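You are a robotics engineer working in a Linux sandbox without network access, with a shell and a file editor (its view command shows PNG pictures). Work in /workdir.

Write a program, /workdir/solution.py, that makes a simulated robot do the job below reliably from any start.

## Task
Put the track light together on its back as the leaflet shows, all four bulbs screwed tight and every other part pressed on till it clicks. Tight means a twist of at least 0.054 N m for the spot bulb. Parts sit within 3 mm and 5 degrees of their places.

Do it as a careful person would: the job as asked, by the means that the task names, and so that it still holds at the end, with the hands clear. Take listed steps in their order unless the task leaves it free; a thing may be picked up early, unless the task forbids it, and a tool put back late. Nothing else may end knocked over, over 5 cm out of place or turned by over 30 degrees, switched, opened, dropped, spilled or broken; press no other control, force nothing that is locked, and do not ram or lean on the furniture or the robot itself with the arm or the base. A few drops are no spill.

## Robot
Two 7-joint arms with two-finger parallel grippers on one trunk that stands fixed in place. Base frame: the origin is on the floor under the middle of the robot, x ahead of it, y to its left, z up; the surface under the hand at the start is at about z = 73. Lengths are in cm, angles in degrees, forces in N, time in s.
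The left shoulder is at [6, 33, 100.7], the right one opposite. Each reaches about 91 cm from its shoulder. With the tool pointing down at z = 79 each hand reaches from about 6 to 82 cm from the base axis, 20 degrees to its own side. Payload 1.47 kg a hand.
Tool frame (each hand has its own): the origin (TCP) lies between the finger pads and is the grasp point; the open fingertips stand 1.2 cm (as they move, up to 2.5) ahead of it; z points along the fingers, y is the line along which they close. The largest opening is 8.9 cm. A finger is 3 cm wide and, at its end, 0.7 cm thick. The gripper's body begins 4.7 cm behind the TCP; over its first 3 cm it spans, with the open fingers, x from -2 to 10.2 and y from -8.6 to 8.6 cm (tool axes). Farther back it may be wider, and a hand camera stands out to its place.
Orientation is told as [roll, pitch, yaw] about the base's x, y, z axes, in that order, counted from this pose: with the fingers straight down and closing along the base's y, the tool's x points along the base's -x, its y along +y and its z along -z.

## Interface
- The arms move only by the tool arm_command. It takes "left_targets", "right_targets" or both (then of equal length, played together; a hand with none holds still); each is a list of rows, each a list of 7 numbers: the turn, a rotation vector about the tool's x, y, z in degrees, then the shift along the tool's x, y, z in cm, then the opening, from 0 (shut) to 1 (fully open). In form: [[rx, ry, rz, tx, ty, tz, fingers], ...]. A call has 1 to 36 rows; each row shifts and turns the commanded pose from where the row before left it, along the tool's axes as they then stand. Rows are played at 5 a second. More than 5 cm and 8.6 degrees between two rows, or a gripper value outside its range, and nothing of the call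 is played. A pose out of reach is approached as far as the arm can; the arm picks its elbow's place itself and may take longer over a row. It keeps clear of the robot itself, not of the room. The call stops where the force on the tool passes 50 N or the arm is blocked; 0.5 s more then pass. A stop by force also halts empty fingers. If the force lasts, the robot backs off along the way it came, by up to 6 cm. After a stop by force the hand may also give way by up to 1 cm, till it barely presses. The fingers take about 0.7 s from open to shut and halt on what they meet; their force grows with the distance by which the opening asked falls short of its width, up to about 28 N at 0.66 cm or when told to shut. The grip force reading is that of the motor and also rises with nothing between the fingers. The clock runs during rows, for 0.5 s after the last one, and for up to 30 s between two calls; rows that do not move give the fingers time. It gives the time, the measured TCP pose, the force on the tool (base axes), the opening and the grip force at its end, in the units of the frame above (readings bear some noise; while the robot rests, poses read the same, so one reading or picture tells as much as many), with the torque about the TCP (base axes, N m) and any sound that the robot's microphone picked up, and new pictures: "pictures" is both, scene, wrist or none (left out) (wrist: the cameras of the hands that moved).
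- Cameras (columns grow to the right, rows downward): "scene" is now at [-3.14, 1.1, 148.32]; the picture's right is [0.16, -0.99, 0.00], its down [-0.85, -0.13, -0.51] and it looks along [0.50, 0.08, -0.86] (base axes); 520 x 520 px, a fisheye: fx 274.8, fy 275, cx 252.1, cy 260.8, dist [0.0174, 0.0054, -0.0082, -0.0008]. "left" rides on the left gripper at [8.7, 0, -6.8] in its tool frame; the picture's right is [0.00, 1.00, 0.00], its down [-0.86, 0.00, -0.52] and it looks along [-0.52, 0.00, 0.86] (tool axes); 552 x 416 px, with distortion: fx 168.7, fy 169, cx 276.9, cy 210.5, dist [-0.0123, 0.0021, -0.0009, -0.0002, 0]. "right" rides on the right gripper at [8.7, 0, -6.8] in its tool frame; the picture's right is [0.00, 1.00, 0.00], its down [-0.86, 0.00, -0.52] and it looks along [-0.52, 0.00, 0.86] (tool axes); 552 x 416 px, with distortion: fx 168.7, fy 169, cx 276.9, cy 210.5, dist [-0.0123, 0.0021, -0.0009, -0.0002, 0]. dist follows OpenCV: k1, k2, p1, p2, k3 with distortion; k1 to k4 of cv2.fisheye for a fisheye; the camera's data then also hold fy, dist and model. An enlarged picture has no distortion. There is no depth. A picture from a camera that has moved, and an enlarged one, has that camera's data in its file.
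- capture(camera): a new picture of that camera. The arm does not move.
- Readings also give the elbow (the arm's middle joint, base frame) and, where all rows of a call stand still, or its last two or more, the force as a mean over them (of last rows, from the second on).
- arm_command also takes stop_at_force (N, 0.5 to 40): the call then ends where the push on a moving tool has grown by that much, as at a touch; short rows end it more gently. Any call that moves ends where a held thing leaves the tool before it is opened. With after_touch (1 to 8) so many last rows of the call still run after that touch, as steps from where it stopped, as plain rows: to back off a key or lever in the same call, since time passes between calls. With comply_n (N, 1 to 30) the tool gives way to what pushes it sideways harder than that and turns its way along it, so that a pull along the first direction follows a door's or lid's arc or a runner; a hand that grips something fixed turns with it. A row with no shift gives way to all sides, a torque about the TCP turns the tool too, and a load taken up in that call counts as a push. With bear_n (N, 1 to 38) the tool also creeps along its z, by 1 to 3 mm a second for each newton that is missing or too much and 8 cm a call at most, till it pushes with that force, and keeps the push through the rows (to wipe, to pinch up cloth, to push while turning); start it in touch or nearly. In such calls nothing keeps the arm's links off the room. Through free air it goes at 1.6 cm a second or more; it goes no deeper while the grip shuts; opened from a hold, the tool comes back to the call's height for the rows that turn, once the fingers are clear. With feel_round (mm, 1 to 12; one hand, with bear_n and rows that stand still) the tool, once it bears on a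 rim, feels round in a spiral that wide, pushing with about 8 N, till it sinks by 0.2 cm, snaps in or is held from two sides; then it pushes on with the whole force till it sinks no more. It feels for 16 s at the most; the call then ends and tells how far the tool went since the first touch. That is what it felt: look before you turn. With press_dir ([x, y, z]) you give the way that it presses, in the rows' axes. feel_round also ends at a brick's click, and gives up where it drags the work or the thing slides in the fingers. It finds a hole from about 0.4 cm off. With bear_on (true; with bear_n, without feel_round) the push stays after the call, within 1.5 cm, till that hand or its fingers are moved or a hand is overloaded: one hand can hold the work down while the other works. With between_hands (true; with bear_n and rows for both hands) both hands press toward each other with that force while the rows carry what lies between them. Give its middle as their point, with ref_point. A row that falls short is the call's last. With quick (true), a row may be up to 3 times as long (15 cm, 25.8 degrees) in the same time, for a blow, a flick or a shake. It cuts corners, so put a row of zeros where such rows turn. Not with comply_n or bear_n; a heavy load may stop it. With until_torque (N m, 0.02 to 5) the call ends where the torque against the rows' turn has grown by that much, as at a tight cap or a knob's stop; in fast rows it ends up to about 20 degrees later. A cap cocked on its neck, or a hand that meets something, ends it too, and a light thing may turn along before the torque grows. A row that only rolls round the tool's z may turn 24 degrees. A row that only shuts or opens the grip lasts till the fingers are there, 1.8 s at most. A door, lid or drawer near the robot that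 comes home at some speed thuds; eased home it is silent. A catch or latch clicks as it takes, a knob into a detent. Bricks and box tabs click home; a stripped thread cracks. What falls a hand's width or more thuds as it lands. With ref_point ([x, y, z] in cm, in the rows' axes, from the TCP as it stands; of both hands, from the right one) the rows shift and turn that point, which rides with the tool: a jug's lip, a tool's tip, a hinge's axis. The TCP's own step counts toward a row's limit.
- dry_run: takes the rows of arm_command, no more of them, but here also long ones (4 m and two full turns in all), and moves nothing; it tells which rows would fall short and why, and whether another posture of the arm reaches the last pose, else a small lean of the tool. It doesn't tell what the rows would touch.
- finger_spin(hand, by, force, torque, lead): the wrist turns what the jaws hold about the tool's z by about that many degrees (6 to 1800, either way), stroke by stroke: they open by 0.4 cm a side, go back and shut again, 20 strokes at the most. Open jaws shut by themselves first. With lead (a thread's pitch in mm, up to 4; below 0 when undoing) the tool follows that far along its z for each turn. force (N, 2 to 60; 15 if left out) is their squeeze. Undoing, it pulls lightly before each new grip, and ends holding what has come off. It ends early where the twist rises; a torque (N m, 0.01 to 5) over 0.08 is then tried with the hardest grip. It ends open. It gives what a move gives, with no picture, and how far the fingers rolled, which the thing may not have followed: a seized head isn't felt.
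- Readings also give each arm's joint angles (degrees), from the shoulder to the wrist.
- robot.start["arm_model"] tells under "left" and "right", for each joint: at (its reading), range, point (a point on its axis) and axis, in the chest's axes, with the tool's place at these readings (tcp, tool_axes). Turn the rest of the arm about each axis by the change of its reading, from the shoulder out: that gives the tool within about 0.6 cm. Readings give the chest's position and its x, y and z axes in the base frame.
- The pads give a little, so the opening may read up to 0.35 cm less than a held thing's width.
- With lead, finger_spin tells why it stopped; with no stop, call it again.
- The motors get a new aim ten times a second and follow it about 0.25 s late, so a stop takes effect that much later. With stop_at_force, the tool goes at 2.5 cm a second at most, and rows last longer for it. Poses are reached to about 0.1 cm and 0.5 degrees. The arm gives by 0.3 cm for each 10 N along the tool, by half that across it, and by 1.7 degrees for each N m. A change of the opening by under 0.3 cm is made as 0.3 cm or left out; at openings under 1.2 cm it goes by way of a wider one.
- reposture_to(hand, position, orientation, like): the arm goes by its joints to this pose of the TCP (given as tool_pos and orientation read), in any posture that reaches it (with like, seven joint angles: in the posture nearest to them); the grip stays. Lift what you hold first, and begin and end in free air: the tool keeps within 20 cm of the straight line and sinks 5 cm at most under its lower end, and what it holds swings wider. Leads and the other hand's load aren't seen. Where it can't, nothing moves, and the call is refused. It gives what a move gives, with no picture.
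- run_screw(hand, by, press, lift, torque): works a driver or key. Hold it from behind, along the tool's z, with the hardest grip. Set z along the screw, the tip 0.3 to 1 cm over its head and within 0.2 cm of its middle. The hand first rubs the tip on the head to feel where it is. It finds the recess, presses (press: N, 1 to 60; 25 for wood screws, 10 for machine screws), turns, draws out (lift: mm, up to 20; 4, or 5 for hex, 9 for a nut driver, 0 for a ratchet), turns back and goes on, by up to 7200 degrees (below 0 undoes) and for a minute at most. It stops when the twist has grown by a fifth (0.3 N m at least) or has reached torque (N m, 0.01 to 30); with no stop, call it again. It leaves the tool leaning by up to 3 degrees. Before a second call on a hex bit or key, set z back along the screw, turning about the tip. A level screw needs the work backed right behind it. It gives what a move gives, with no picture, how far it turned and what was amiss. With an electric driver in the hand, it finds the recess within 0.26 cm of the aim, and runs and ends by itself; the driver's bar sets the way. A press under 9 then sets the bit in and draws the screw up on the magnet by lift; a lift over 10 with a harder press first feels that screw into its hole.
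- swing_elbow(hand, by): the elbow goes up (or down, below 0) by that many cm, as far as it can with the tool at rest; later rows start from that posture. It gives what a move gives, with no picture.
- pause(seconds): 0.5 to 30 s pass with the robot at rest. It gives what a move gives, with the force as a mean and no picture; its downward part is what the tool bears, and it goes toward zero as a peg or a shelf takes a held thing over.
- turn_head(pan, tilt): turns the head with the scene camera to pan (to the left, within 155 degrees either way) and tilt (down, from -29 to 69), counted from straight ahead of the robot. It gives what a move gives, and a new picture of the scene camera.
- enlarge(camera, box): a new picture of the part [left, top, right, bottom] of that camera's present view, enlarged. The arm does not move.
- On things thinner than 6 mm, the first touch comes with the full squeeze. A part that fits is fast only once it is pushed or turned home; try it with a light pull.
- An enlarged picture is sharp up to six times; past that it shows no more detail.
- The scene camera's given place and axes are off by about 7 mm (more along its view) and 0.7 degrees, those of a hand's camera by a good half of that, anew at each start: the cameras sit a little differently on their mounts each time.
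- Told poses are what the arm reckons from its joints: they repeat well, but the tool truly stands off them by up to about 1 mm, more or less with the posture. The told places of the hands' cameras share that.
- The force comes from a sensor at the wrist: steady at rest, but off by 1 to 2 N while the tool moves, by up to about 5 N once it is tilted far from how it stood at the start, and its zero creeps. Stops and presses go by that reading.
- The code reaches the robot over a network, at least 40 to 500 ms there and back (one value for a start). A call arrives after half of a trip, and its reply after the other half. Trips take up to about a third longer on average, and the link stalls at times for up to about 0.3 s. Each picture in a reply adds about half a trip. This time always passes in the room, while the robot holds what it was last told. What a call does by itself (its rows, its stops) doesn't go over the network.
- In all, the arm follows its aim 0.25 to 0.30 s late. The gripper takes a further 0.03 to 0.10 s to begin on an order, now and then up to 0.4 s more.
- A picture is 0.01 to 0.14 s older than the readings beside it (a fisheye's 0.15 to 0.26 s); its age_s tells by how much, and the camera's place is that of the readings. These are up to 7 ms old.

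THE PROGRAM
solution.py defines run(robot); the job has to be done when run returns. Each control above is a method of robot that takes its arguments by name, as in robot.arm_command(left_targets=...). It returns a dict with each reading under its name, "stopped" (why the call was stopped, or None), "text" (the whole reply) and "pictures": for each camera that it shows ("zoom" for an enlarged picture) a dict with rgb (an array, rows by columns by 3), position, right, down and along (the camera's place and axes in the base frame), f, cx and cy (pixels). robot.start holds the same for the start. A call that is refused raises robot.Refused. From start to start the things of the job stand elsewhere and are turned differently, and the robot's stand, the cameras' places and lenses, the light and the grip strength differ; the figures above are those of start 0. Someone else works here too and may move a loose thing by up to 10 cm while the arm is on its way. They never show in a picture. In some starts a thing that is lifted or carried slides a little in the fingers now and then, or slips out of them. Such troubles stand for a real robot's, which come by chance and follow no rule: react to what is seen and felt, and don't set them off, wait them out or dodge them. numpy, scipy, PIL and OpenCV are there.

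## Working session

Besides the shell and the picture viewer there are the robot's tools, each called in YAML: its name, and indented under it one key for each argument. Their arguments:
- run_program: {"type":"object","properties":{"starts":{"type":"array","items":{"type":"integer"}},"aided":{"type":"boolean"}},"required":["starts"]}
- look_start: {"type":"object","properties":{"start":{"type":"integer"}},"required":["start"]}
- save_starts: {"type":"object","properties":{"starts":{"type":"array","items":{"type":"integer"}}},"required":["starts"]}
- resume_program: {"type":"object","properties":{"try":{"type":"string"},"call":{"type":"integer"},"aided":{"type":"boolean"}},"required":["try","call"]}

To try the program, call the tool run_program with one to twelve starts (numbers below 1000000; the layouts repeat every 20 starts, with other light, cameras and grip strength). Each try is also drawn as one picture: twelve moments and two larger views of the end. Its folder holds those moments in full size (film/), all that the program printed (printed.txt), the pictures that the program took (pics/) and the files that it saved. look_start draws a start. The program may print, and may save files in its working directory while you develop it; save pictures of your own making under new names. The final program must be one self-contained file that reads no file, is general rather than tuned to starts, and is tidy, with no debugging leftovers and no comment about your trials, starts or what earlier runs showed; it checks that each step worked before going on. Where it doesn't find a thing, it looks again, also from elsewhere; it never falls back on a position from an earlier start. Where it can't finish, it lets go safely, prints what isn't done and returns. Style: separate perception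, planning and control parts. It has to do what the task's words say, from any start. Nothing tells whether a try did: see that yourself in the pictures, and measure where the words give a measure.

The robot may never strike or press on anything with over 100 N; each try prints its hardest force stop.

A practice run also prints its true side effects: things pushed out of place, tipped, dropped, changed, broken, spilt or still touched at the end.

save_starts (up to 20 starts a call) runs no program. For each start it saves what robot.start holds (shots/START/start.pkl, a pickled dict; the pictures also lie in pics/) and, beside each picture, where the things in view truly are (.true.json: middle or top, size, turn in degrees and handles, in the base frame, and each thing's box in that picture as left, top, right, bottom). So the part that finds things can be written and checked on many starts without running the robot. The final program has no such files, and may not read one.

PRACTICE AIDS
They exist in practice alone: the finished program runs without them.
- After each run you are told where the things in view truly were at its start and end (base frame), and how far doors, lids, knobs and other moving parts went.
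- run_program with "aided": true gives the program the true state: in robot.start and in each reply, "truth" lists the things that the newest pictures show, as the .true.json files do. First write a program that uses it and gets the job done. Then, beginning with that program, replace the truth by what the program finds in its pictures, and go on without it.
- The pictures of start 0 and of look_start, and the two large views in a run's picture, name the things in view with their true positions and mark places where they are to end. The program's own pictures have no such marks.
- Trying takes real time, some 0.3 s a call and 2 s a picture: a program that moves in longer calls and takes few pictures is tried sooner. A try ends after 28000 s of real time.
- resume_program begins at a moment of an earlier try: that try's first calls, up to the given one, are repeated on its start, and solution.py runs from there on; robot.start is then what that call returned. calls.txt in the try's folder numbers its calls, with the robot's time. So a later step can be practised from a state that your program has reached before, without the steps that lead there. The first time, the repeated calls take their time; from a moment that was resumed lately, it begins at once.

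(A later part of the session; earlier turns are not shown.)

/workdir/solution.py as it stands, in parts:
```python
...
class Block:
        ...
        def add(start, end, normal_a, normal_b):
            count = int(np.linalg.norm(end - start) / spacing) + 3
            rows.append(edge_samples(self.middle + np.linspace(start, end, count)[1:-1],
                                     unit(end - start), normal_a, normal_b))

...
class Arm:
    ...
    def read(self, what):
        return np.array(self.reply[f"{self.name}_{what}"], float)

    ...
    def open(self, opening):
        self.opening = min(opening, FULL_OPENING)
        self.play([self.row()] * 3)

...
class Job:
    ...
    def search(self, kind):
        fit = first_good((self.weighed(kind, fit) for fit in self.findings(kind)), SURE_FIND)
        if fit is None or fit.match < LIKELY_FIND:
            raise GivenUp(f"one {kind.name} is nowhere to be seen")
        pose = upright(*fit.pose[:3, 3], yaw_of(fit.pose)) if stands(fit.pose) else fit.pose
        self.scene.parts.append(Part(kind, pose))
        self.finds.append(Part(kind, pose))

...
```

```bash
cd /workdir && cat src/c_view.py src/d_detect.py
```

```text
# ==================================================================================================
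# Perception
# ==================================================================================================

GOOD_MATCH = 0.65       # share of an outline that leaves no doubt
NEAR_MATCH = 0.5        # share below which a fit from close by is rejected
FAR_MATCH = 0.35        # and one from afar
FAINT_MATCH = 0.27      # share that is worth a closer look
TILE = 7.0              # side of a square within which a part looks about the same


def told_place(picture):
    pose = shift(*picture["position"])
    pose[:3, :3] = Rotation.from_matrix(
        np.c_[picture["right"], picture["down"], picture["along"]]).as_matrix()
    return pose


def project(lens, camera, points):
    """The pixels of the points, for a picture's lens at the camera pose."""
    local = carry(inverse(camera), points)
    x, y = np.moveaxis(np.clip(local[..., :2] / np.maximum(local[..., 2:], 1e-3), -3, 3), -1, 0)
    k1, k2, p1, p2, k3 = lens.get("dist", np.zeros(5))
    r = x * x + y * y
    radial = 1 + r * (k1 + r * (k2 + r * k3))
    u = x * radial + 2 * p1 * x * y + p2 * (r + 2 * x * x)
    v = y * radial + 2 * p2 * x * y + p1 * (r + 2 * y * y)
    return np.stack([lens["cx"] + lens["f"] * u, lens["cy"] + lens.get("fy", lens["f"]) * v], -1)


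def sample(image, pixels):
    return cv2.remap(image, pixels.astype(np.float32), None, cv2.INTER_LINEAR,
                     borderMode=cv2.BORDER_REPLICATE)


def slopes_of(image):
    """The image's slopes along its columns' and its rows' numbers."""
    return [cv2.Sobel(image, -1, *order, scale=1 / 8) for order in ((1, 0), (0, 1))]


class View:
    """A hand camera's picture.

    `mount` is how the camera truly sits against its told place.  `blockers` are pairs of a shape
    and its pose that may hide what is looked for.
    """

    def __init__(self, picture, mount, blockers=()):
        self.picture = picture
        self.told = told_place(picture)
        self.pose = self.told @ mount
        self.blockers = list(blockers)
        self.image = cv2.GaussianBlur(picture["rgb"].astype(np.float32), (0, 0), 0.7)
        self.slopes = slopes_of(self.image)
        self.unexplained = np.ones(self.image.shape[:2], np.float32)

    def explain(self, shape, pose):
        """Leaves a known thing out of the search for others."""
        for solid in shape.solids:
            hull = cv2.convexHull(self.project(carry(pose, solid.edges[:, :3])).astype(np.int32))
            cv2.fillConvexPoly(self.unexplained, hull, 0)
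            cv2.polylines(self.unexplained, [hull], True, 0, 7)

    def project(self, points):
        return project(self.picture, self.pose, points)

    def frames(self, pixels):
        rows, columns = self.image.shape[:2]
        return ((pixels >= 3) & (pixels < [columns - 3, rows - 3])).all(axis=-1)

    def sees(self, points):
        seen = self.frames(self.project(points))
        for shape, pose in self.blockers:
            back = inverse(pose)
            seen[seen] = ~shape.hides(carry(back, points[seen]), carry(back, self.pose[:3, 3]))
        return seen

    def outline(self, shape, pose):
        eye = carry(inverse(pose), self.pose[:3, 3])
        return shape.outline(eye, lambda points: self.sees(carry(pose, points)))

    def nearest_edges(self, points, tangents, reach):
        """Looks across each modelled edge, by `reach` cm, for the edge in the picture.

        Gives the offsets in cm, how clear each find is (0 to 1), the direction in which each
        offset is counted, and the pixels to a cm.
        """
        pixels = self.project(points)
        change = np.stack([self.project(points + 0.01 * axis) - pixels for axis in np.eye(3)], -1)
        along = unit(np.einsum("nij,nj->ni", change, tangents))
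        across = along[:, ::-1] * [1, -1]
        gain = np.einsum("ni,nij->nj", across, change) / 0.01
        scale = np.maximum(np.linalg.norm(gain, axis=1), 1e-3)
        span = np.maximum(reach * scale, 1.5)
        steps = np.linspace(-1, 1, 2 * int(np.clip(1.5 * np.median(span), 4, 30)) + 1)
        probes = pixels[:, None] + (span[:, None] * steps)[..., None] * across[:, None]
        slope = np.stack([sum(sample(s, probes + k * along[:, None]) for k in (-1.5, 0, 1.5))
                          for s in self.slopes], -1) / 3
        strength = np.linalg.norm(np.einsum("nsci,ni->nsc", slope, across), axis=-1)
        aslant = np.linalg.norm(np.einsum("nsci,ni->nsc", slope, along), axis=-1)
        before, middle, after = strength[:, :-2], strength[:, 1:-1], strength[:, 2:]
        peaks = (middle > before) & (middle >= after) & (aslant[:, 1:-1] < 0.45 * middle)
        clear = peaks * middle ** 2 / (middle ** 2 + 4.0 ** 2)
        best = np.argmax(clear * middle ** 0.25 * np.exp(-2 * steps[1:-1] ** 2), axis=1)
        pick = np.arange(len(points)), best
        bend = np.minimum(before[pick] - 2 * middle[pick] + after[pick], -1e-6)
        between = np.clip((before[pick] - after[pick]) / (2 * bend), -0.5, 0.5)
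        offsets = (steps[1:-1][best] + between * (steps[1] - steps[0])) * span / scale
        return offsets, clear[pick], gain / scale[:, None], scale


@dataclass
class Fit:
    pose: np.ndarray
    match: float        # the share of the outline that is found in the pictures


def fit_shape(shape, guess, views, slack, pivot=(0, 0, 0), start=np.zeros(6), reach=0.3):
    """Moves the shape from the guess till its outline lies on the edges in the views.

    Moves are six numbers: shifts along and turns about the shape's axes through the pivot.  `slack`
    is the size of move to expect, `start` the move from which the search sets out.
    """
    def moved(move):
        return guess @ shift(*pivot) @ shift(*move[:3]) @ turn(*move[3:]) @ inverse(shift(*pivot))

    stiffness = np.maximum(slack, 1e-4) ** -2.0
    move, match = np.array(start, float), 0.0
    for reach in np.r_[np.geomspace(reach, 0.07, 4), 0.07]:
        pose, found = moved(move), []
        for view in views:
            points, tangents, weight = view.outline(shape, pose)
            if len(points):
                offset, clear, way, scale = view.nearest_edges(
                    carry(pose, points), tangents @ pose[:3, :3].T, reach)
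                way = way @ pose[:3, :3]
                found.append(np.c_[way, np.radians(np.cross(points - pivot, way)),
                                   offset, weight, clear, 1 / scale])
        if sum(map(len, found)) < 20:
            return Fit(guess, 0.0)
        found = np.vstack(found)
        rows, (offsets, weights, clear, pixel) = found[:, :6], found[:, 6:].T
        step = np.zeros(6)
        for _ in range(6):
            misses = (offsets - rows @ step) / np.maximum(0.35 * reach, 0.7 * pixel)
            trust = weights * clear / (1 + misses ** 2) ** 2 / 0.08 ** 2
            step = np.linalg.solve(rows.T * trust @ rows + np.diag(stiffness),
                                   rows.T * trust @ offsets - move * stiffness)
        move += step
        misses = (offsets - rows @ step) / np.maximum(0.025, 0.7 * pixel)
        match = (weights * clear) @ np.exp(-misses ** 2 / 2) / weights.sum()
    return Fit(moved(move), float(match - 0.003 * stiffness @ move ** 2))


def discounted(fit, shape, views):
    """The fit, counted only for the share of the outline that is in sight in one of the views."""
    shares = []
    for view in views:
        points, _, weights = shape.outline(carry(inverse(fit.pose), view.pose[:3, 3]))
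        shares.append(weights @ view.sees(carry(fit.pose, points)) / max(weights.sum(), 1))
    return Fit(fit.pose, fit.match * max(shares))


def confirms(fit, guess):
    """Whether a close fit is to be trusted; a faint one is, where it agrees with the guess."""
    agrees = np.linalg.norm(fit.pose[:3, 3] - guess[:3, 3]) < 0.2
    return fit.match > (FAR_MATCH if agrees else NEAR_MATCH)


def best_of(fits):
    return max(fits, key=lambda fit: fit.match)


def first_good(fits, enough=GOOD_MATCH):
    """The first fit that matches well enough, or else the best."""
    best = None
    for fit in fits:
        if best is None or fit.match > best.match:
            best = fit
        if best.match > enough:
            break
    return best


class Plane:
    """The views laid flat onto a level plane, where the edges that lie at its height coincide."""

    def __init__(self, views, z, middle, half, grain):
        self.z, self.grain = z, grain
        self.xs, self.ys = (np.arange(m - h, m + h, grain) for m, h in zip(middle, half))
        grid = np.stack(np.meshgrid(self.xs, self.ys, [z], indexing="ij"), -1)[:, :, 0]
        total, count = 0, 0
        for view in views:
            pixels = view.project(grid)
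            dy, dx = slopes_of(sample(view.image, pixels))
            xx, xy, yy = ((a * b).sum(axis=-1) for a, b in ((dx, dx), (dx, dy), (dy, dy)))
            seen = view.frames(pixels) * sample(view.unexplained, pixels)
            total += np.array([xx - yy, 2 * xy]) * seen / (xx + yy + 5.0 ** 2)
            count += seen
        self.directions = (total / np.maximum(count, 1)).astype(np.float32)

    def cast(self, eye, points):
        """Where the eye sees the points on the plane."""
        return eye + (points - eye) * (self.z - eye[2]) / (points[:, 2:] - eye[2])

    def agreement(self, points, tangents, weights=1.0):
        """How well a drawing's lines lie on the edges, with its middle at each cell."""
        cells = np.round(points[:, :2] / self.grain).astype(int)
        half = np.abs(cells).max(axis=0)
        angles = 2 * np.arctan2(tangents[:, 1], tangents[:, 0])
        shares = weights / np.broadcast_to(weights, angles.shape).sum()
        score = 0
        for channel, wave in zip(self.directions, (np.cos, np.sin)):
            kernel = np.zeros(2 * half + 1, np.float32)
            np.add.at(kernel, tuple((cells + half).T), -wave(angles) * shares)
            score += cv2.filter2D(channel, -1, kernel, borderType=cv2.BORDER_CONSTANT)
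        return score

    def best_places(self, points, tangents, yaws, count, apart):
        """The best (x, y, yaw) for a drawing: a few rivals in each of `count` regions."""
        best = np.full(self.directions.shape[1:], -1, np.float32)
        best_yaw = np.zeros_like(best)
        for yaw in yaws:
            score = self.agreement(carry(turn(z=yaw), points), carry(turn(z=yaw), tangents))
            best_yaw[score > best] = yaw
            best = np.maximum(best, score)
        x, y = np.meshgrid(self.xs, self.ys, indexing="ij")
        regions = []
        for _ in range(count):
            cell = np.unravel_index(np.argmax(best), best.shape)
            distance = np.hypot(x - x[cell], y - y[cell])
            near, rivals = np.where(distance < apart, best, -1), []
            for _ in range(4):
                cell = np.unravel_index(np.argmax(near), near.shape)
                rivals.append((x[cell], y[cell], best_yaw[cell]))
                near[np.hypot(x - x[cell], y - y[cell]) < max(0.55, 2 * self.grain)] = -1
            regions.append(rivals)
            best[distance < apart] = -1
        return regions


def find_upright(kind, views, z, middle, half, count=1, z_slack=0.15):
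    """The likeliest upright parts of the kind with their foot at about z in an area, best first."""
    grain = 0.3 if kind is TRACK else np.clip(max(half) / 80, 0.06, 0.14)
    points, tangents, _ = kind.shape.outline(300 * UP, lambda p: abs(p[:, 2] - kind.face) < 0.3)
    level = np.abs(tangents[:, 2]) < 0.1
    stride, border = (0.8, 0) if kind is TRACK else (0.4, kind.radius)
    yaws = np.arange(0, max(kind.period, 1), np.degrees(stride / kind.radius))
    plane = Plane(views, z + kind.face, middle, np.add(half, border), grain)
    slack = [0.4, 0.4, z_slack, 0, 0, 5 if kind.period else 0]

    def fit_at(x, y, yaw):
        fit = fit_shape(kind.shape, upright(x, y, z, yaw), views, slack, reach=3 * grain)
        return fit if kind is TRACK else discounted(fit, kind.shape, views)

    regions = plane.best_places(points[level], tangents[level], yaws, count,
                                max(kind.size[1] / 2, 2))
    return sorted((first_good(fit_at(*rival) for rival in rivals) for rivals in regions),
                  key=lambda fit: -fit.match)


def resting_poses(kind):
    """The ways in which a part may lie on the plane z = 0, each as a list of its turns about z."""
    tilts = [(turn(), max(kind.period, 1)), (turn(y=180), 1 if kind.round else 180)]
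    for tilt in 25, 55, 80, 90, 108:
        tilts += [(turn(y=tilt), 360)] + [(turn(x=tilt), 360)] * (not kind.round)
    for tilt, period in tilts:
        pose = tilt @ shift(*-kind.middle)
        pose[2, 3] -= carry(pose, kind.shape.edges[:, :3])[:, 2].min()
        yield [turn(z=yaw) @ pose for yaw in np.arange(0, period, np.degrees(0.9 / max(kind.size)))]


def guesses_near(kind, views, point):
    """Pairs of a score and a pose for a part that stands or lies within a tile round the point."""
    half = np.full(2, TILE / 2 + np.linalg.norm(kind.size) / 2 + 1)
    for poses in resting_poses(kind):
        z = point[2] + carry(poses[0], kind.middle)[2]
        planes = [Plane([view], z, point, half, 0.2) for view in views]
        x, y = np.meshgrid(planes[0].xs, planes[0].ys, indexing="ij")
        within = np.maximum(abs(x - point[0]), abs(y - point[1])) < TILE / 2 + 0.2
        guesses = []
        for pose in poses:
            placed, score = shift(*point) @ pose, 0
            for view, plane in zip(views, planes):
                eye = view.pose[:3, 3]
                points, tangents, weights = kind.shape.outline(carry(inverse(placed), eye))
                start, end = (plane.cast(eye, carry(placed, points + step * tangents))
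                              for step in (0, 0.01))
                score += plane.agreement(start - point, end - start, weights)[within]
            best = np.argmax(score)
            guesses.append((score[best], shift(x[within][best], y[within][best], point[2]) @ pose))
        yield from sorted(guesses, key=lambda guess: -guess[0])[:3]


def find_anyhow(kind, views, point, tiles, hunches):
    """Fits of a part that stands or lies in any way, on tiles x tiles round a point; best first."""
    steps = TILE * (np.arange(tiles) - (tiles - 1) / 2)
    guesses = [guess for x, y in product(steps, steps)
               for guess in guesses_near(kind, views, point + [x, y, 0])]
    poses = hunches + [pose for _, pose in sorted(guesses, key=lambda guess: -guess[0])[:30]]
    fits = [discounted(refine_freely(kind, pose, *views), kind.shape, views) for pose in poses]
    return sorted(fits, key=lambda fit: -fit.match)


def refine_freely(kind, guess, *views):
    """Fits a part that may be a few millimetres and degrees off in every way."""
    slack = [0.4, 0.4, 0.4, 8, 8, 8 if kind.period else 0]
    rolls = (0, 20, 40) if kind is BULB else (0,)
    return best_of(
        fit_shape(kind.shape, guess @ turn(z=roll), views, slack, kind.middle, reach=reach)
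        for roll, reach in product(rolls, (0.25, 0.6)))


def refine_standing(kind, guess, view, pivot=None, tilt=0.0, z_slack=0.15):
    """Fits a part that is known to within a few millimetres, or failing that a centimetre."""
    pivot = kind.face * UP if pivot is None else pivot
    yaw = 0.5 if kind is TRACK else 4 if kind.period else 0

    def fits(spread, starts):
        return [fit_shape(kind.shape, guess, [view], [spread, spread, z_slack, tilt, tilt, yaw],
                          pivot, (x, y, 0, 0, 0, 0)) for x, y in starts]

    fit = best_of(fits(0.3, [(0, 0)] + list(product((-0.15, 0.15), repeat=2))))
    if fit.match < GOOD_MATCH:
        fit = best_of([fit] + fits(1.0, product(np.linspace(-0.9, 0.9, 5), repeat=2)))
    return fit


def find_again(kind, guess, view):
    """Fits a loose part where it was seen before; one that stands may be a little way off."""
    if not stands(guess):
        return refine_freely(kind, guess, view)
    found = find_upright(kind, [view], guess[2, 3], guess[:2, 3], (2, 2))[0]
    return best_of([found] + [refine_standing(kind, pose, view) for pose in (guess, found.pose)])


def refine_track(guess, views):
    """Fits the track near where it lay, though parts on it may hide most of its top."""
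    return best_of(fit_shape(TRACK.shape, guess, views, [1, 1, 0.15, 0, 0, 5],
                             start=(0, y, 0, 0, 0, yaw), reach=0.9)
                   for y, yaw in product((0, -1.2, 1.2), (0, -3, 3)))


def find_in_depth(kind, view, z, middle, half):
    """The likeliest upright part in an area, where its height is known to a few cm only."""
    guess = find_upright(kind, [view], z, middle, half, z_slack=1.2)[0].pose
    ray = carry(guess, kind.face * UP) - view.pose[:3, 3]
    fits = [fit_shape(kind.shape, shift(*share * ray) @ guess, [view], [1, 1, 1, 0, 0, 5],
                      kind.face * UP) for share in np.linspace(-0.16, 0.16, 9)]
    return discounted(best_of(fits), kind.shape, [view])


def refine_held(kind, guess, view):
    """Fits a part between the pads, where it can only slide and pitch."""
    pivot, yaw = (kind.tips + 1) * UP, 10 if kind is BULB else 1 if kind.period else 0
    fit = best_of(fit_shape(kind.shape, guess, [view], [0.07, 0.15, 0.4, 0.7, 1.5, yaw], pivot,
                            (0, 0, z, 0, 0, 0), 0.2) for z in (0.2, 0, -0.2, -0.4))
    if fit.match < GOOD_MATCH:
        fit = best_of([fit] + [
            fit_shape(kind.shape, guess, [view], [1.0, 0.2, 1.5, 1.5, 12, yaw], pivot,
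                      (x, 0, z, 0, pitch, 0), 0.4)
            for x, z, pitch in product((-0.5, 0, 0.5), (0, -0.5, -1.0, -1.5), (-12, 0, 12))])
    return fit


def solve_mount(sightings):
    """How a camera truly sits, from one fixed point as seen from several told places.

    Each sighting is the told place and the point in the camera's frame.  Gives the mount, the
    point's place and the largest miss, of which only a sixth counts along a line of sight.
    """
    def mount_of(values):
        return shift(*values[:3]) @ turn(*values[3:6])

    def misses(values):
        across, along = [], []
        for told, seen in sightings:
            miss = carry(inverse(told @ mount_of(values)), values[6:]) - seen
            along.append(miss @ unit(seen))
            across.append(miss - along[-1] * unit(seen))
        return np.array(across), np.array(along)

    def residuals(values):
        across, along = misses(values)
        return np.r_[across.ravel() / 0.015, along / 0.1, values[:6] / 0.7]

    values = least_squares(residuals, np.r_[np.zeros(6), carry(*sightings[0])]).x
    across, along = misses(values)
    return mount_of(values), values[6:], max(np.abs(across).max(), np.abs(along).max() / 6)
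```

```bash
cd /workdir && cat src/[a-z]_*.py > solution.py && cp solution.py dev/bak/final_035.py && rm -rf dev/bak/src_035 && cp -r src dev/bak/src_035 && python3 - <<'E'
import ast,re
s=open('solution.py').read()
t=ast.parse(s)
print('lines',s.count('\n'),'max len',max(map(len,s.splitlines())))
names=set()
for n in ast.walk(t):
    if isinstance(n,(ast.FunctionDef,ast.ClassDef)): names.add(n.name)
for n in t.body:
    if isinstance(n,ast.Assign):
        for g in n.targets:
            for x in ast.walk(g):
                if isinstance(x,ast.Name): names.add(x.id)
    if isinstance(n,(ast.Import,ast.ImportFrom)):
        for a in n.names: names.add(a.asname or a.name)
print('unused',[n for n in names if len(re.findall(r'\b'+n+r'\b',s))<2 and not n.startswith('__')])
print([l for l in s.splitlines() if re.search(r'open\(.*[\'"]|pickle|truth|import os|print\(',l)])
E
python3 -c "import solution"
```

```text
lines 1881 max len 100
unused []
['                print(f"{kind.name}: {trouble}")', '        print(f"Given up: {reason}")', '        print(f"The hand isn\'t parked: {trouble}")', '    print("Not done: " + ", ".join(undone) if undone else "The track light is put together.")']
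```

run_program:
  starts: [100,101,102,103,104,105,106,107,108,109,110,111]

```text
start 100: the program ran to its end; ended at 1146 s after 542 calls; force stops 0; side effects: none; picture: runs/035_start100/film.png
truly, at the start (base frame, cm): end stop middle [70.8, 39.2, 76.2], turned -90.0 degrees; track adapter middle [54.5, 25.7, 78.8], turned -90.0 degrees; track adapter middle [54.5, -13.3, 78.8], turned -90.0 degrees; track adapter middle [54.5, -22.3, 78.8], turned -90.0 degrees; end stop middle [70.8, -35.8, 76.2], turned -90.0 degrees; lamp holder middle [45.5, 16.9, 77.2], turned -90.0 degrees; lamp holder middle [45.5, -4.1, 77.2], turned -90.0 degrees; power connector middle [63.0, 39.2, 76.2], turned -90.0 degrees; lamp holder middle [45.5, -13.5, 77.2], turned -90.0 degrees; spot bulb middle [45.5, 35.2, 78.3], turned -90.0 degrees; connector cover middle [63.5, -36.6, 76.9], turned -90.0 degrees; spot bulb middle [45.5, -22.8, 78.3], turned -90.0 degrees; spot bulb middle [45.5, -31.8, 78.3], turned -90.0 degrees; lamp shade middle [54.5, 35.2, 77.7], turned -90.0 degrees; track adapter middle [54.5, 16.7, 78.8], turned -90.0 degrees; lamp shade middle [54.5, -3.8, 77.7], turned -90.0 degrees
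truly, at the end (base frame, cm): end stop middle [65.9, 30.4, 77.6], turned -90.0 degrees; track adapter middle [65.9, 24.2, 80.2], turned -90.0 degrees; track adapter middle [65.9, -10.3, 80.2], turned -90.0 degrees; track adapter middle [65.9, -20.8, 80.2], turned -90.0 degrees; end stop middle [65.9, -27.0, 77.6], turned -90.0 degrees; lamp holder middle [65.9, 24.2, 85.2], turned -108.0 degrees; lamp holder middle [66.0, -10.3, 85.2], turned -103.0 degrees; power connector middle [65.9, 1.6, 77.6], turned -90.0 degrees; lamp holder middle [65.9, -20.8, 85.2], turned -95.0 degrees; spot bulb middle [65.9, 13.7, 88.4], turned -123.0 degrees; connector cover middle [65.9, 1.7, 77.7], turned -90.0 degrees; spot bulb middle [65.9, -20.8, 88.4], turned -95.0 degrees; spot bulb middle [66.0, -10.3, 88.4], turned -103.0 degrees; lamp shade middle [65.9, 24.2, 89.5], turned -90.0 degrees; track adapter middle [65.9, 13.7, 80.2], turned -90.0 degrees; lamp shade middle [66.0, -10.3, 89.5], turned -90.0 degrees
The track light is put together.

start 101: the program ran to its end; ended at 1306 s after 580 calls; force stops 0; side effects: none; picture: runs/035_start101/film.png
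truly, at the start (base frame, cm): end stop middle [70.8, 39.2, 76.2], turned -90.0 degrees; track adapter middle [54.5, 25.7, 78.8], turned -90.0 degrees; track adapter middle [54.5, -13.3, 78.8], turned -90.0 degrees; track adapter middle [54.5, -22.3, 78.8], turned -90.0 degrees; end stop middle [70.8, -35.8, 76.2], turned -90.0 degrees; lamp holder middle [45.5, 16.9, 77.2], turned -90.0 degrees; lamp holder middle [45.5, -4.1, 77.2], turned -90.0 degrees; power connector middle [63.0, 39.2, 76.2], turned -90.0 degrees; lamp holder middle [45.5, -13.5, 77.2], turned -90.0 degrees; spot bulb middle [45.5, 35.2, 78.3], turned -90.0 degrees; connector cover middle [63.5, -36.6, 76.9], turned -90.0 degrees; spot bulb middle [45.5, -22.8, 78.3], turned -90.0 degrees; spot bulb middle [45.5, -31.8, 78.3], turned -90.0 degrees; lamp shade middle [54.5, 35.2, 77.7], turned -90.0 degrees; track adapter middle [54.5, 16.7, 78.8], turned -90.0 degrees; lamp shade middle [54.5, -3.8, 77.7], turned -90.0 degrees
truly, at the end (base frame, cm): end stop middle [65.9, 30.4, 77.6], turned -90.0 degrees; track adapter middle [65.9, 24.2, 80.2], turned -90.0 degrees; track adapter middle [66.0, -10.3, 80.2], turned -90.0 degrees; track adapter middle [66.0, -20.8, 80.2], turned -90.0 degrees; end stop middle [66.0, -27.0, 77.6], turned -90.0 degrees; lamp holder middle [65.9, 24.2, 85.2], turned -103.0 degrees; lamp holder middle [66.0, -10.3, 85.2], turned -100.0 degrees; power connector middle [65.9, 1.7, 77.6], turned -90.0 degrees; lamp holder middle [66.0, -20.8, 85.2], turned -120.0 degrees; spot bulb middle [65.9, 13.7, 88.4], turned -97.0 degrees; connector cover middle [65.9, 1.7, 77.7], turned -90.0 degrees; spot bulb middle [66.0, -20.8, 88.4], turned -121.0 degrees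; spot bulb middle [66.0, -10.3, 88.4], turned -99.0 degrees; lamp shade middle [65.9, 24.2, 89.5], turned -90.0 degrees; track adapter middle [65.9, 13.7, 80.2], turned -90.0 degrees; lamp shade middle [66.0, -10.3, 89.5], turned -90.0 degrees
cover: it isn't where it was
cover: it slipped in the fingers
cover: it isn't where it was
The track light is put together.

start 102: the program ran to its end; ended at 1129 s after 538 calls; force stops 0; side effects: none; picture: runs/035_start102/film.png
truly, at the start (base frame, cm): end stop middle [70.8, 39.2, 76.2], turned -90.0 degrees; track adapter middle [54.5, 25.7, 78.8], turned -90.0 degrees; track adapter middle [54.5, -13.3, 78.8], turned -90.0 degrees; track adapter middle [54.5, -22.3, 78.8], turned -90.0 degrees; end stop middle [70.8, -35.8, 76.2], turned -90.0 degrees; lamp holder middle [45.5, 16.9, 77.2], turned -90.0 degrees; lamp holder middle [45.5, -4.1, 77.2], turned -90.0 degrees; power connector middle [63.0, 39.2, 76.2], turned -90.0 degrees; lamp holder middle [45.5, -13.5, 77.2], turned -90.0 degrees; spot bulb middle [45.5, 35.2, 78.3], turned -90.0 degrees; connector cover middle [63.5, -36.6, 76.9], turned -90.0 degrees; spot bulb middle [45.5, -22.8, 78.3], turned -90.0 degrees; spot bulb middle [45.5, -31.8, 78.3], turned -90.0 degrees; lamp shade middle [54.5, 35.2, 77.7], turned -90.0 degrees; track adapter middle [54.5, 16.7, 78.8], turned -90.0 degrees; lamp shade middle [54.5, -3.8, 77.7], turned -90.0 degrees
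truly, at the end (base frame, cm): end stop middle [65.9, 30.4, 77.6], turned -90.0 degrees; track adapter middle [65.9, 24.2, 80.2], turned -90.0 degrees; track adapter middle [65.9, -10.3, 80.2], turned -90.0 degrees; track adapter middle [65.9, -20.8, 80.2], turned -90.0 degrees; end stop middle [65.9, -27.0, 77.6], turned -90.0 degrees; lamp holder middle [65.9, 24.2, 85.2], turned -101.0 degrees; lamp holder middle [65.9, -10.3, 85.2], turned -113.0 degrees; power connector middle [65.9, 1.7, 77.6], turned -90.0 degrees; lamp holder middle [66.0, -20.8, 85.2], turned -96.0 degrees; spot bulb middle [65.9, 13.7, 88.4], turned -98.0 degrees; connector cover middle [65.9, 1.7, 77.7], turned -90.0 degrees; spot bulb middle [66.0, -20.8, 88.4], turned -96.0 degrees; spot bulb middle [65.9, -10.3, 88.4], turned -113.0 degrees; lamp shade middle [65.9, 24.2, 89.5], turned -90.0 degrees; track adapter middle [65.9, 13.7, 80.2], turned -90.0 degrees; lamp shade middle [65.9, -10.3, 89.5], turned -90.0 degrees
The track light is put together.

start 103: the program ran to its end; ended at 1218 s after 543 calls; force stops 0; side effects: none; picture: runs/035_start103/film.png
truly, at the start (base frame, cm): end stop middle [70.8, 39.2, 76.2], turned -90.0 degrees; track adapter middle [54.5, 25.7, 78.8], turned -90.0 degrees; track adapter middle [54.5, -13.3, 78.8], turned -90.0 degrees; track adapter middle [54.5, -22.3, 78.8], turned -90.0 degrees; end stop middle [70.8, -35.8, 76.2], turned -90.0 degrees; lamp holder middle [45.5, 16.9, 77.2], turned -90.0 degrees; lamp holder middle [45.5, -4.1, 77.2], turned -90.0 degrees; power connector middle [63.0, 39.2, 76.2], turned -90.0 degrees; lamp holder middle [45.5, -13.5, 77.2], turned -90.0 degrees; spot bulb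 middle [45.5, 35.2, 78.3], turned -90.0 degrees; connector cover middle [63.5, -36.6, 76.9], turned -90.0 degrees; spot bulb middle [45.5, -22.8, 78.3], turned -90.0 degrees; spot bulb middle [45.5, -31.8, 78.3], turned -90.0 degrees; lamp shade middle [54.5, 35.2, 77.7], turned -90.0 degrees; track adapter middle [54.5, 16.7, 78.8], turned -90.0 degrees; lamp shade middle [54.5, -3.8, 77.7], turned -90.0 degrees
truly, at the end (base frame, cm): end stop middle [65.9, 30.4, 77.6], turned -90.0 degrees; track adapter middle [65.9, 24.2, 80.2], turned -90.0 degrees; track adapter middle [65.9, -10.3, 80.2], turned -90.0 degrees; track adapter middle [65.9, -20.8, 80.2], turned -90.0 degrees; end stop middle [65.9, -27.0, 77.6], turned -90.0 degrees; lamp holder middle [65.9, 24.2, 85.2], turned -97.0 degrees; lamp holder middle [65.9, -10.3, 85.2], turned -103.0 degrees; power connector middle [65.9, 1.7, 77.6], turned -90.0 degrees; lamp holder middle [65.9, -20.8, 85.2], turned -95.0 degrees; spot bulb middle [65.9, 13.7, 88.4], turned -96.0 degrees; connector cover middle [65.9, 1.7, 77.7], turned -90.0 degrees; spot bulb middle [65.9, -20.8, 88.4], turned -95.0 degrees; spot bulb middle [65.9, -10.3, 88.4], turned -101.0 degrees; lamp shade middle [65.9, 24.2, 89.5], turned -90.0 degrees; track adapter middle [65.9, 13.7, 80.2], turned -90.0 degrees; lamp shade middle [65.9, -10.3, 89.5], turned -86.0 degrees
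holder: it slipped in the fingers
The track light is put together.

start 104: the program ran to its end; ended at 1223 s after 532 calls; force stops 0; side effects: none; picture: runs/035_start104/film.png
truly, at the start (base frame, cm): end stop middle [70.8, 39.2, 76.2], turned -90.0 degrees; track adapter middle [54.5, 25.7, 78.8], turned -90.0 degrees; track adapter middle [54.5, -13.3, 78.8], turned -90.0 degrees; track adapter middle [54.5, -22.3, 78.8], turned -90.0 degrees; end stop middle [70.8, -35.8, 76.2], turned -90.0 degrees; lamp holder middle [45.5, 16.9, 77.2], turned -90.0 degrees; lamp holder middle [45.5, -4.1, 77.2], turned -90.0 degrees; power connector middle [63.0, 39.2, 76.2], turned -90.0 degrees; lamp holder middle [45.5, -13.5, 77.2], turned -90.0 degrees; spot bulb middle [45.5, 35.2, 78.3], turned -90.0 degrees; connector cover middle [63.5, -36.6, 76.9], turned -90.0 degrees; spot bulb middle [45.5, -22.8, 78.3], turned -90.0 degrees; spot bulb middle [45.5, -31.8, 78.3], turned -90.0 degrees; lamp shade middle [54.5, 35.2, 77.7], turned -90.0 degrees; track adapter middle [54.5, 16.7, 78.8], turned -90.0 degrees; lamp shade middle [54.5, -3.8, 77.7], turned -90.0 degrees
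truly, at the end (base frame, cm): end stop middle [65.9, 30.4, 77.6], turned -90.0 degrees; track adapter middle [66.0, 24.2, 80.2], turned -90.0 degrees; track adapter middle [66.1, -10.3, 80.2], turned -90.0 degrees; track adapter middle [66.1, -20.8, 80.2], turned -90.0 degrees; end stop middle [66.1, -27.0, 77.6], turned -90.0 degrees; lamp holder middle [66.0, 24.2, 85.2], turned -104.0 degrees; lamp holder middle [66.1, -10.3, 85.2], turned -97.0 degrees; power connector middle [66.0, 1.7, 77.6], turned -90.0 degrees; lamp holder middle [66.1, -20.8, 85.2], turned -96.0 degrees; spot bulb middle [66.0, 13.7, 88.4], turned -96.0 degrees; connector cover middle [66.0, 1.7, 77.7], turned -90.0 degrees; spot bulb middle [66.1, -20.8, 88.4], turned -96.0 degrees; spot bulb middle [66.1, -10.2, 88.4], turned -97.0 degrees; lamp shade middle [66.0, 24.2, 89.5], turned -90.0 degrees; track adapter middle [66.0, 13.7, 80.2], turned -89.0 degrees; lamp shade middle [66.1, -10.2, 89.5], turned -91.0 degrees
The track light is put together.

start 105: the program ran to its end; ended at 1191 s after 544 calls; force stops 0; side effects: none; picture: runs/035_start105/film.png
truly, at the start (base frame, cm): end stop middle [70.8, 39.2, 76.2], turned -90.0 degrees; track adapter middle [54.5, 25.7, 78.8], turned -90.0 degrees; track adapter middle [54.5, -13.3, 78.8], turned -90.0 degrees; track adapter middle [54.5, -22.3, 78.8], turned -90.0 degrees; end stop middle [70.8, -35.8, 76.2], turned -90.0 degrees; lamp holder middle [45.5, 16.9, 77.2], turned -90.0 degrees; lamp holder middle [45.5, -4.1, 77.2], turned -90.0 degrees; power connector middle [63.0, 39.2, 76.2], turned -90.0 degrees; lamp holder middle [45.5, -13.5, 77.2], turned -90.0 degrees; spot bulb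 middle [45.5, 35.2, 78.3], turned -90.0 degrees; connector cover middle [63.5, -36.6, 76.9], turned -90.0 degrees; spot bulb middle [45.5, -22.8, 78.3], turned -90.0 degrees; spot bulb middle [45.5, -31.8, 78.3], turned -90.0 degrees; lamp shade middle [54.5, 35.2, 77.7], turned -90.0 degrees; track adapter middle [54.5, 16.7, 78.8], turned -90.0 degrees; lamp shade middle [54.5, -3.8, 77.7], turned -90.0 degrees
truly, at the end (base frame, cm): end stop middle [65.9, 30.3, 77.6], turned -90.0 degrees; track adapter middle [65.9, 24.1, 80.2], turned -90.0 degrees; track adapter middle [66.2, -10.4, 80.2], turned -90.0 degrees; track adapter middle [66.3, -20.9, 80.2], turned -90.0 degrees; end stop middle [66.3, -27.1, 77.6], turned -90.0 degrees; lamp holder middle [65.9, 24.1, 85.2], turned -104.0 degrees; lamp holder middle [66.2, -10.4, 85.2], turned -103.0 degrees; power connector middle [66.1, 1.6, 77.6], turned -90.0 degrees; lamp holder middle [66.3, -20.9, 85.2], turned -107.0 degrees; spot bulb middle [66.0, 13.6, 88.4], turned -124.0 degrees; connector cover middle [66.1, 1.6, 77.7], turned -90.0 degrees; spot bulb middle [66.3, -20.9, 88.4], turned -106.0 degrees; spot bulb middle [66.2, -10.4, 88.4], turned -96.0 degrees; lamp shade middle [65.9, 24.1, 89.5], turned -90.0 degrees; track adapter middle [66.0, 13.6, 80.2], turned -89.0 degrees; lamp shade middle [66.2, -10.3, 89.5], turned -90.0 degrees
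The track light is put together.

start 106: the program ran to its end; ended at 1178 s after 541 calls; force stops 0; side effects: none; picture: runs/035_start106/film.png
truly, at the start (base frame, cm): end stop middle [70.8, 39.2, 76.2], turned -90.0 degrees; track adapter middle [54.5, 25.7, 78.8], turned -90.0 degrees; track adapter middle [54.5, -13.3, 78.8], turned -90.0 degrees; track adapter middle [54.5, -22.3, 78.8], turned -90.0 degrees; end stop middle [70.8, -35.8, 76.2], turned -90.0 degrees; lamp holder middle [45.5, 16.9, 77.2], turned -90.0 degrees; lamp holder middle [45.5, -4.1, 77.2], turned -90.0 degrees; power connector middle [63.0, 39.2, 76.2], turned -90.0 degrees; lamp holder middle [45.5, -13.5, 77.2], turned -90.0 degrees; spot bulb middle [45.5, 35.2, 78.3], turned -90.0 degrees; connector cover middle [63.5, -36.6, 76.9], turned -90.0 degrees; spot bulb middle [45.5, -22.8, 78.3], turned -90.0 degrees; spot bulb middle [45.5, -31.8, 78.3], turned -90.0 degrees; lamp shade middle [54.5, 35.2, 77.7], turned -90.0 degrees; track adapter middle [54.5, 16.7, 78.8], turned -90.0 degrees; lamp shade middle [54.5, -3.8, 77.7], turned -90.0 degrees
truly, at the end (base frame, cm): end stop middle [66.2, 30.4, 77.6], turned -91.0 degrees; track adapter middle [66.2, 24.2, 80.2], turned -90.0 degrees; track adapter middle [66.0, -10.3, 80.2], turned -90.0 degrees; track adapter middle [66.0, -20.8, 80.2], turned -90.0 degrees; end stop middle [65.9, -27.0, 77.6], turned -91.0 degrees; lamp holder middle [66.2, 24.2, 85.2], turned -106.0 degrees; lamp holder middle [66.0, -10.3, 85.2], turned -99.0 degrees; power connector middle [66.1, 1.7, 77.6], turned -90.0 degrees; lamp holder middle [66.0, -20.8, 85.2], turned -102.0 degrees; spot bulb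 middle [66.2, 13.7, 88.4], turned -101.0 degrees; connector cover middle [66.1, 1.7, 77.7], turned -90.0 degrees; spot bulb middle [66.0, -20.8, 88.4], turned -109.0 degrees; spot bulb middle [66.0, -10.3, 88.4], turned -93.0 degrees; lamp shade middle [66.2, 24.2, 89.5], turned -90.0 degrees; track adapter middle [66.1, 13.7, 80.2], turned -90.0 degrees; lamp shade middle [66.0, -10.3, 89.5], turned -90.0 degrees
The track light is put together.

start 107: the program ran to its end; ended at 1227 s after 537 calls; force stops 0; side effects: none; picture: runs/035_start107/film.png
truly, at the start (base frame, cm): end stop middle [70.8, 39.2, 76.2], turned -90.0 degrees; track adapter middle [54.5, 25.7, 78.8], turned -90.0 degrees; track adapter middle [54.5, -13.3, 78.8], turned -90.0 degrees; track adapter middle [54.5, -22.3, 78.8], turned -90.0 degrees; end stop middle [70.8, -35.8, 76.2], turned -90.0 degrees; lamp holder middle [45.5, 16.9, 77.2], turned -90.0 degrees; lamp holder middle [45.5, -4.1, 77.2], turned -90.0 degrees; power connector middle [63.0, 39.2, 76.2], turned -90.0 degrees; lamp holder middle [45.5, -13.5, 77.2], turned -90.0 degrees; spot bulb middle [45.5, 35.2, 78.3], turned -90.0 degrees; connector cover middle [63.5, -36.6, 76.9], turned -90.0 degrees; spot bulb middle [45.5, -22.8, 78.3], turned -90.0 degrees; spot bulb middle [45.5, -31.8, 78.3], turned -90.0 degrees; lamp shade middle [54.5, 35.2, 77.7], turned -90.0 degrees; track adapter middle [54.5, 16.7, 78.8], turned -90.0 degrees; lamp shade middle [54.5, -3.8, 77.7], turned -90.0 degrees
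truly, at the end (base frame, cm): end stop middle [65.9, 30.5, 77.6], turned -90.0 degrees; track adapter middle [65.9, 24.3, 80.2], turned -90.0 degrees; track adapter middle [66.0, -10.2, 80.2], turned -90.0 degrees; track adapter middle [66.0, -20.7, 80.2], turned -90.0 degrees; end stop middle [66.0, -26.9, 77.6], turned -90.0 degrees; lamp holder middle [65.9, 24.3, 85.2], turned -95.0 degrees; lamp holder middle [66.0, -10.2, 85.2], turned -116.0 degrees; power connector middle [66.0, 1.7, 77.6], turned -90.0 degrees; lamp holder middle [66.0, -20.7, 85.2], turned -93.0 degrees; spot bulb middle [65.9, 13.8, 88.4], turned -106.0 degrees; connector cover middle [66.0, 1.8, 77.7], turned -90.0 degrees; spot bulb middle [66.0, -20.7, 88.4], turned -94.0 degrees; spot bulb middle [66.0, -10.2, 88.4], turned -115.0 degrees; lamp shade middle [66.0, 24.3, 89.5], turned -90.0 degrees; track adapter middle [65.9, 13.8, 80.2], turned -90.0 degrees; lamp shade middle [66.0, -10.2, 89.5], turned -90.0 degrees
The track light is put together.

start 108: the program ran to its end; ended at 1210 s after 543 calls; force stops 0; side effects: none; picture: runs/035_start108/film.png
truly, at the start (base frame, cm): end stop middle [70.8, 39.2, 76.2], turned -90.0 degrees; track adapter middle [54.5, 25.7, 78.8], turned -90.0 degrees; track adapter middle [54.5, -13.3, 78.8], turned -90.0 degrees; track adapter middle [54.5, -22.3, 78.8], turned -90.0 degrees; end stop middle [70.8, -35.8, 76.2], turned -90.0 degrees; lamp holder middle [45.5, 16.9, 77.2], turned -90.0 degrees; lamp holder middle [45.5, -4.1, 77.2], turned -90.0 degrees; power connector middle [63.0, 39.2, 76.2], turned -90.0 degrees; lamp holder middle [45.5, -13.5, 77.2], turned -90.0 degrees; spot bulb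 middle [45.5, 35.2, 78.3], turned -90.0 degrees; connector cover middle [63.5, -36.6, 76.9], turned -90.0 degrees; spot bulb middle [45.5, -22.8, 78.3], turned -90.0 degrees; spot bulb middle [45.5, -31.8, 78.3], turned -90.0 degrees; lamp shade middle [54.5, 35.2, 77.7], turned -90.0 degrees; track adapter middle [54.5, 16.7, 78.8], turned -90.0 degrees; lamp shade middle [54.5, -3.8, 77.7], turned -90.0 degrees
truly, at the end (base frame, cm): end stop middle [66.3, 30.4, 77.6], turned -90.0 degrees; track adapter middle [66.3, 24.2, 80.2], turned -91.0 degrees; track adapter middle [66.0, -10.3, 80.2], turned -91.0 degrees; track adapter middle [65.9, -20.8, 80.2], turned -90.0 degrees; end stop middle [65.8, -27.0, 77.6], turned -90.0 degrees; lamp holder middle [66.3, 24.2, 85.2], turned -98.0 degrees; lamp holder middle [66.0, -10.3, 85.2], turned -124.0 degrees; power connector middle [66.1, 1.7, 77.6], turned -90.0 degrees; lamp holder middle [65.9, -20.8, 85.2], turned -99.0 degrees; spot bulb middle [66.2, 13.7, 88.4], turned -116.0 degrees; connector cover middle [66.1, 1.7, 77.7], turned -90.0 degrees; spot bulb middle [65.9, -20.8, 88.4], turned -97.0 degrees; spot bulb middle [66.0, -10.3, 88.4], turned -124.0 degrees; lamp shade middle [66.3, 24.2, 89.5], turned -90.0 degrees; track adapter middle [66.2, 13.7, 80.2], turned -91.0 degrees; lamp shade middle [66.0, -10.3, 89.5], turned -90.0 degrees
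The track light is put together.

start 109: the program ran to its end; ended at 13254 s after 2701 calls; force stops 0; side effects: none; picture: runs/035_start109/film.png
truly, at the start (base frame, cm): end stop middle [70.8, 39.2, 76.2], turned -90.0 degrees; track adapter middle [54.5, 25.7, 78.8], turned -90.0 degrees; track adapter middle [54.5, -13.3, 78.8], turned -90.0 degrees; track adapter middle [54.5, -22.3, 78.8], turned -90.0 degrees; end stop middle [70.8, -35.8, 76.2], turned -90.0 degrees; lamp holder middle [45.5, 16.9, 77.2], turned -90.0 degrees; lamp holder middle [45.5, -4.1, 77.2], turned -90.0 degrees; power connector middle [63.0, 39.2, 76.2], turned -90.0 degrees; lamp holder middle [45.5, -13.5, 77.2], turned -90.0 degrees; spot bulb middle [45.5, 35.2, 78.3], turned -90.0 degrees; connector cover middle [63.5, -36.6, 76.9], turned -90.0 degrees; spot bulb middle [45.5, -22.8, 78.3], turned -90.0 degrees; spot bulb middle [45.5, -31.8, 78.3], turned -90.0 degrees; lamp shade middle [54.5, 35.2, 77.7], turned -90.0 degrees; track adapter middle [54.5, 16.7, 78.8], turned -90.0 degrees; lamp shade middle [54.5, -3.8, 77.7], turned -90.0 degrees
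truly, at the end (base frame, cm): end stop middle [66.0, 30.4, 77.6], turned -90.0 degrees; track adapter middle [54.5, 25.7, 78.8], turned -90.0 degrees; track adapter middle [54.5, -13.3, 78.8], turned -90.0 degrees; track adapter middle [54.5, -22.3, 78.8], turned -90.0 degrees; end stop middle [66.0, -27.0, 77.6], turned -90.0 degrees; lamp holder middle [45.5, 16.9, 77.2], turned -90.0 degrees; lamp holder middle [45.8, 0.6, 77.2], turned -89.0 degrees; power connector middle [66.0, 1.7, 77.6], turned -90.0 degrees; lamp holder middle [45.5, -13.5, 77.2], turned -90.0 degrees; spot bulb middle [45.5, 35.2, 78.3], turned -90.0 degrees; connector cover middle [66.0, 1.7, 77.8], turned -90.0 degrees; spot bulb middle [45.5, -22.8, 78.3], turned -90.0 degrees; spot bulb middle [45.5, -31.8, 78.3], turned -90.0 degrees; lamp shade middle [54.5, 35.2, 77.7], turned -90.0 degrees; track adapter middle [54.5, 16.7, 78.8], turned -90.0 degrees; lamp shade middle [54.5, -3.8, 77.7], turned -90.0 degrees
cover: it slipped in the fingers
cover: it isn't where it was
cover: it isn't where it was
cover: it isn't where it was
cover: it isn't where it was
cover: it isn't where it was
cover: it isn't where it was
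cover: it isn't where it was
Given up: one cover can't be put on
Not done: 1 x cover, 4 x adapter, 4 x holder, 4 x bulb, 4 x shade

start 110: the program ran to its end; ended at 1411 s after 593 calls; force stops 0; side effects: none; picture: runs/035_start110/film.png
truly, at the start (base frame, cm): end stop middle [70.8, 39.2, 76.2], turned -90.0 degrees; track adapter middle [54.5, 25.7, 78.8], turned -90.0 degrees; track adapter middle [54.5, -13.3, 78.8], turned -90.0 degrees; track adapter middle [54.5, -22.3, 78.8], turned -90.0 degrees; end stop middle [70.8, -35.8, 76.2], turned -90.0 degrees; lamp holder middle [45.5, 16.9, 77.2], turned -90.0 degrees; lamp holder middle [45.5, -4.1, 77.2], turned -90.0 degrees; power connector middle [63.0, 39.2, 76.2], turned -90.0 degrees; lamp holder middle [45.5, -13.5, 77.2], turned -90.0 degrees; spot bulb middle [45.5, 35.2, 78.3], turned -90.0 degrees; connector cover middle [63.5, -36.6, 76.9], turned -90.0 degrees; spot bulb middle [45.5, -22.8, 78.3], turned -90.0 degrees; spot bulb middle [45.5, -31.8, 78.3], turned -90.0 degrees; lamp shade middle [54.5, 35.2, 77.7], turned -90.0 degrees; track adapter middle [54.5, 16.7, 78.8], turned -90.0 degrees; lamp shade middle [54.5, -3.8, 77.7], turned -90.0 degrees
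truly, at the end (base frame, cm): end stop middle [66.0, 30.4, 77.6], turned -90.0 degrees; track adapter middle [66.0, 24.2, 80.2], turned -90.0 degrees; track adapter middle [65.9, -10.3, 80.2], turned -90.0 degrees; track adapter middle [65.9, -20.8, 80.2], turned -90.0 degrees; end stop middle [65.9, -27.0, 77.6], turned -90.0 degrees; lamp holder middle [66.0, 24.2, 85.2], turned -95.0 degrees; lamp holder middle [65.9, -20.8, 85.2], turned -100.0 degrees; power connector middle [66.0, 1.7, 77.6], turned -90.0 degrees; lamp holder middle [66.0, -10.3, 85.2], turned -50.0 degrees; spot bulb middle [66.0, 13.7, 88.4], turned -96.0 degrees; connector cover middle [66.0, 1.7, 77.7], turned -90.0 degrees; spot bulb middle [65.9, -20.8, 88.4], turned -100.0 degrees; spot bulb middle [66.0, -10.3, 88.4], turned -95.0 degrees; lamp shade middle [66.0, 24.2, 89.5], turned -90.0 degrees; track adapter middle [66.0, 13.7, 80.2], turned -90.0 degrees; lamp shade middle [66.0, -10.3, 89.5], turned -90.0 degrees
holder: it slipped in the fingers
holder: it isn't where it was
The track light is put together.

start 111: the program ran to its end; ended at 1125 s after 538 calls; force stops 0; side effects: none; picture: runs/035_start111/film.png
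truly, at the start (base frame, cm): end stop middle [70.8, 39.2, 76.2], turned -90.0 degrees; track adapter middle [54.5, 25.7, 78.8], turned -90.0 degrees; track adapter middle [54.5, -13.3, 78.8], turned -90.0 degrees; track adapter middle [54.5, -22.3, 78.8], turned -90.0 degrees; end stop middle [70.8, -35.8, 76.2], turned -90.0 degrees; lamp holder middle [45.5, 16.9, 77.2], turned -90.0 degrees; lamp holder middle [45.5, -4.1, 77.2], turned -90.0 degrees; power connector middle [63.0, 39.2, 76.2], turned -90.0 degrees; lamp holder middle [45.5, -13.5, 77.2], turned -90.0 degrees; spot bulb middle [45.5, 35.2, 78.3], turned -90.0 degrees; connector cover middle [63.5, -36.6, 76.9], turned -90.0 degrees; spot bulb middle [45.5, -22.8, 78.3], turned -90.0 degrees; spot bulb middle [45.5, -31.8, 78.3], turned -90.0 degrees; lamp shade middle [54.5, 35.2, 77.7], turned -90.0 degrees; track adapter middle [54.5, 16.7, 78.8], turned -90.0 degrees; lamp shade middle [54.5, -3.8, 77.7], turned -90.0 degrees
truly, at the end (base frame, cm): end stop middle [66.0, 30.4, 77.6], turned -90.0 degrees; track adapter middle [66.0, 24.2, 80.2], turned -90.0 degrees; track adapter middle [66.0, -10.3, 80.2], turned -90.0 degrees; track adapter middle [66.0, -20.8, 80.2], turned -90.0 degrees; end stop middle [65.9, -27.0, 77.6], turned -90.0 degrees; lamp holder middle [66.0, 24.2, 85.2], turned -103.0 degrees; lamp holder middle [66.0, -10.3, 85.2], turned -107.0 degrees; power connector middle [66.0, 1.6, 77.6], turned -90.0 degrees; lamp holder middle [66.0, -20.8, 85.2], turned -103.0 degrees; spot bulb middle [66.0, 13.6, 88.4], turned -111.0 degrees; connector cover middle [66.0, 1.7, 77.7], turned -90.0 degrees; spot bulb middle [66.0, -20.8, 88.4], turned -101.0 degrees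; spot bulb middle [66.0, -10.3, 88.4], turned -107.0 degrees; lamp shade middle [66.0, 24.2, 89.5], turned -90.0 degrees; track adapter middle [66.0, 13.7, 80.2], turned -90.0 degrees; lamp shade middle [66.0, -10.3, 89.5], turned -90.0 degrees
The track light is put together.
```

```bash
cd /workdir; ls runs/035_start109 | head; ls runs/035_start109/pics | wc -l; cat runs/035_start109/printed.txt; grep -n -i "left the\|stopped" runs/035_start109/calls.txt | head; sed -n 125,175p runs/035_start109/calls.txt | cut -c1-170; nproc
```

```text
calls.txt
film
film.png
pics
printed.txt
solution.py
2606
cover: it slipped in the fingers
cover: it isn't where it was
cover: it isn't where it was
cover: it isn't where it was
cover: it isn't where it was
cover: it isn't where it was
cover: it isn't where it was
cover: it isn't where it was
Given up: one cover can't be put on
Not done: 1 x cover, 4 x adapter, 4 x holder, 4 x bulb, 4 x shade
125 242.7 s arm_command
126 247.0 s arm_command
127 247.2 s enlarge
128 249.7 s enlarge
129 251.4 s arm_command
130 253.7 s arm_command
131 255.1 s arm_command
132 256.5 s arm_command
133 258.4 s arm_command
134 259.0 s arm_command
135 262.7 s arm_command
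136 267.7 s arm_command
137 275.7 s arm_command
138 280.0 s arm_command
139 281.8 s arm_command
140 283.1 s arm_command
141 285.7 s arm_command
142 285.9 s enlarge
143 293.0 s arm_command
144 293.2 s enlarge
145 295.3 s arm_command
146 295.5 s enlarge
147 327.7 s arm_command
148 327.9 s enlarge
149 330.0 s arm_command
150 330.2 s enlarge
151 345.1 s arm_command
152 345.4 s enlarge
153 347.4 s arm_command
154 347.6 s enlarge
155 363.3 s arm_command
156 363.5 s enlarge
157 365.6 s arm_command
158 365.8 s enlarge
159 381.2 s arm_command
160 381.4 s enlarge
161 383.4 s arm_command
162 383.6 s enlarge
163 399.7 s arm_command
164 399.9 s enlarge
165 401.9 s arm_command
166 402.1 s enlarge
167 418.9 s arm_command
168 419.1 s enlarge
169 421.2 s arm_command
170 421.4 s enlarge
171 453.8 s arm_command
172 454.0 s enlarge
173 456.1 s arm_command
174 456.3 s enlarge
175 471.2 s arm_command
2
```

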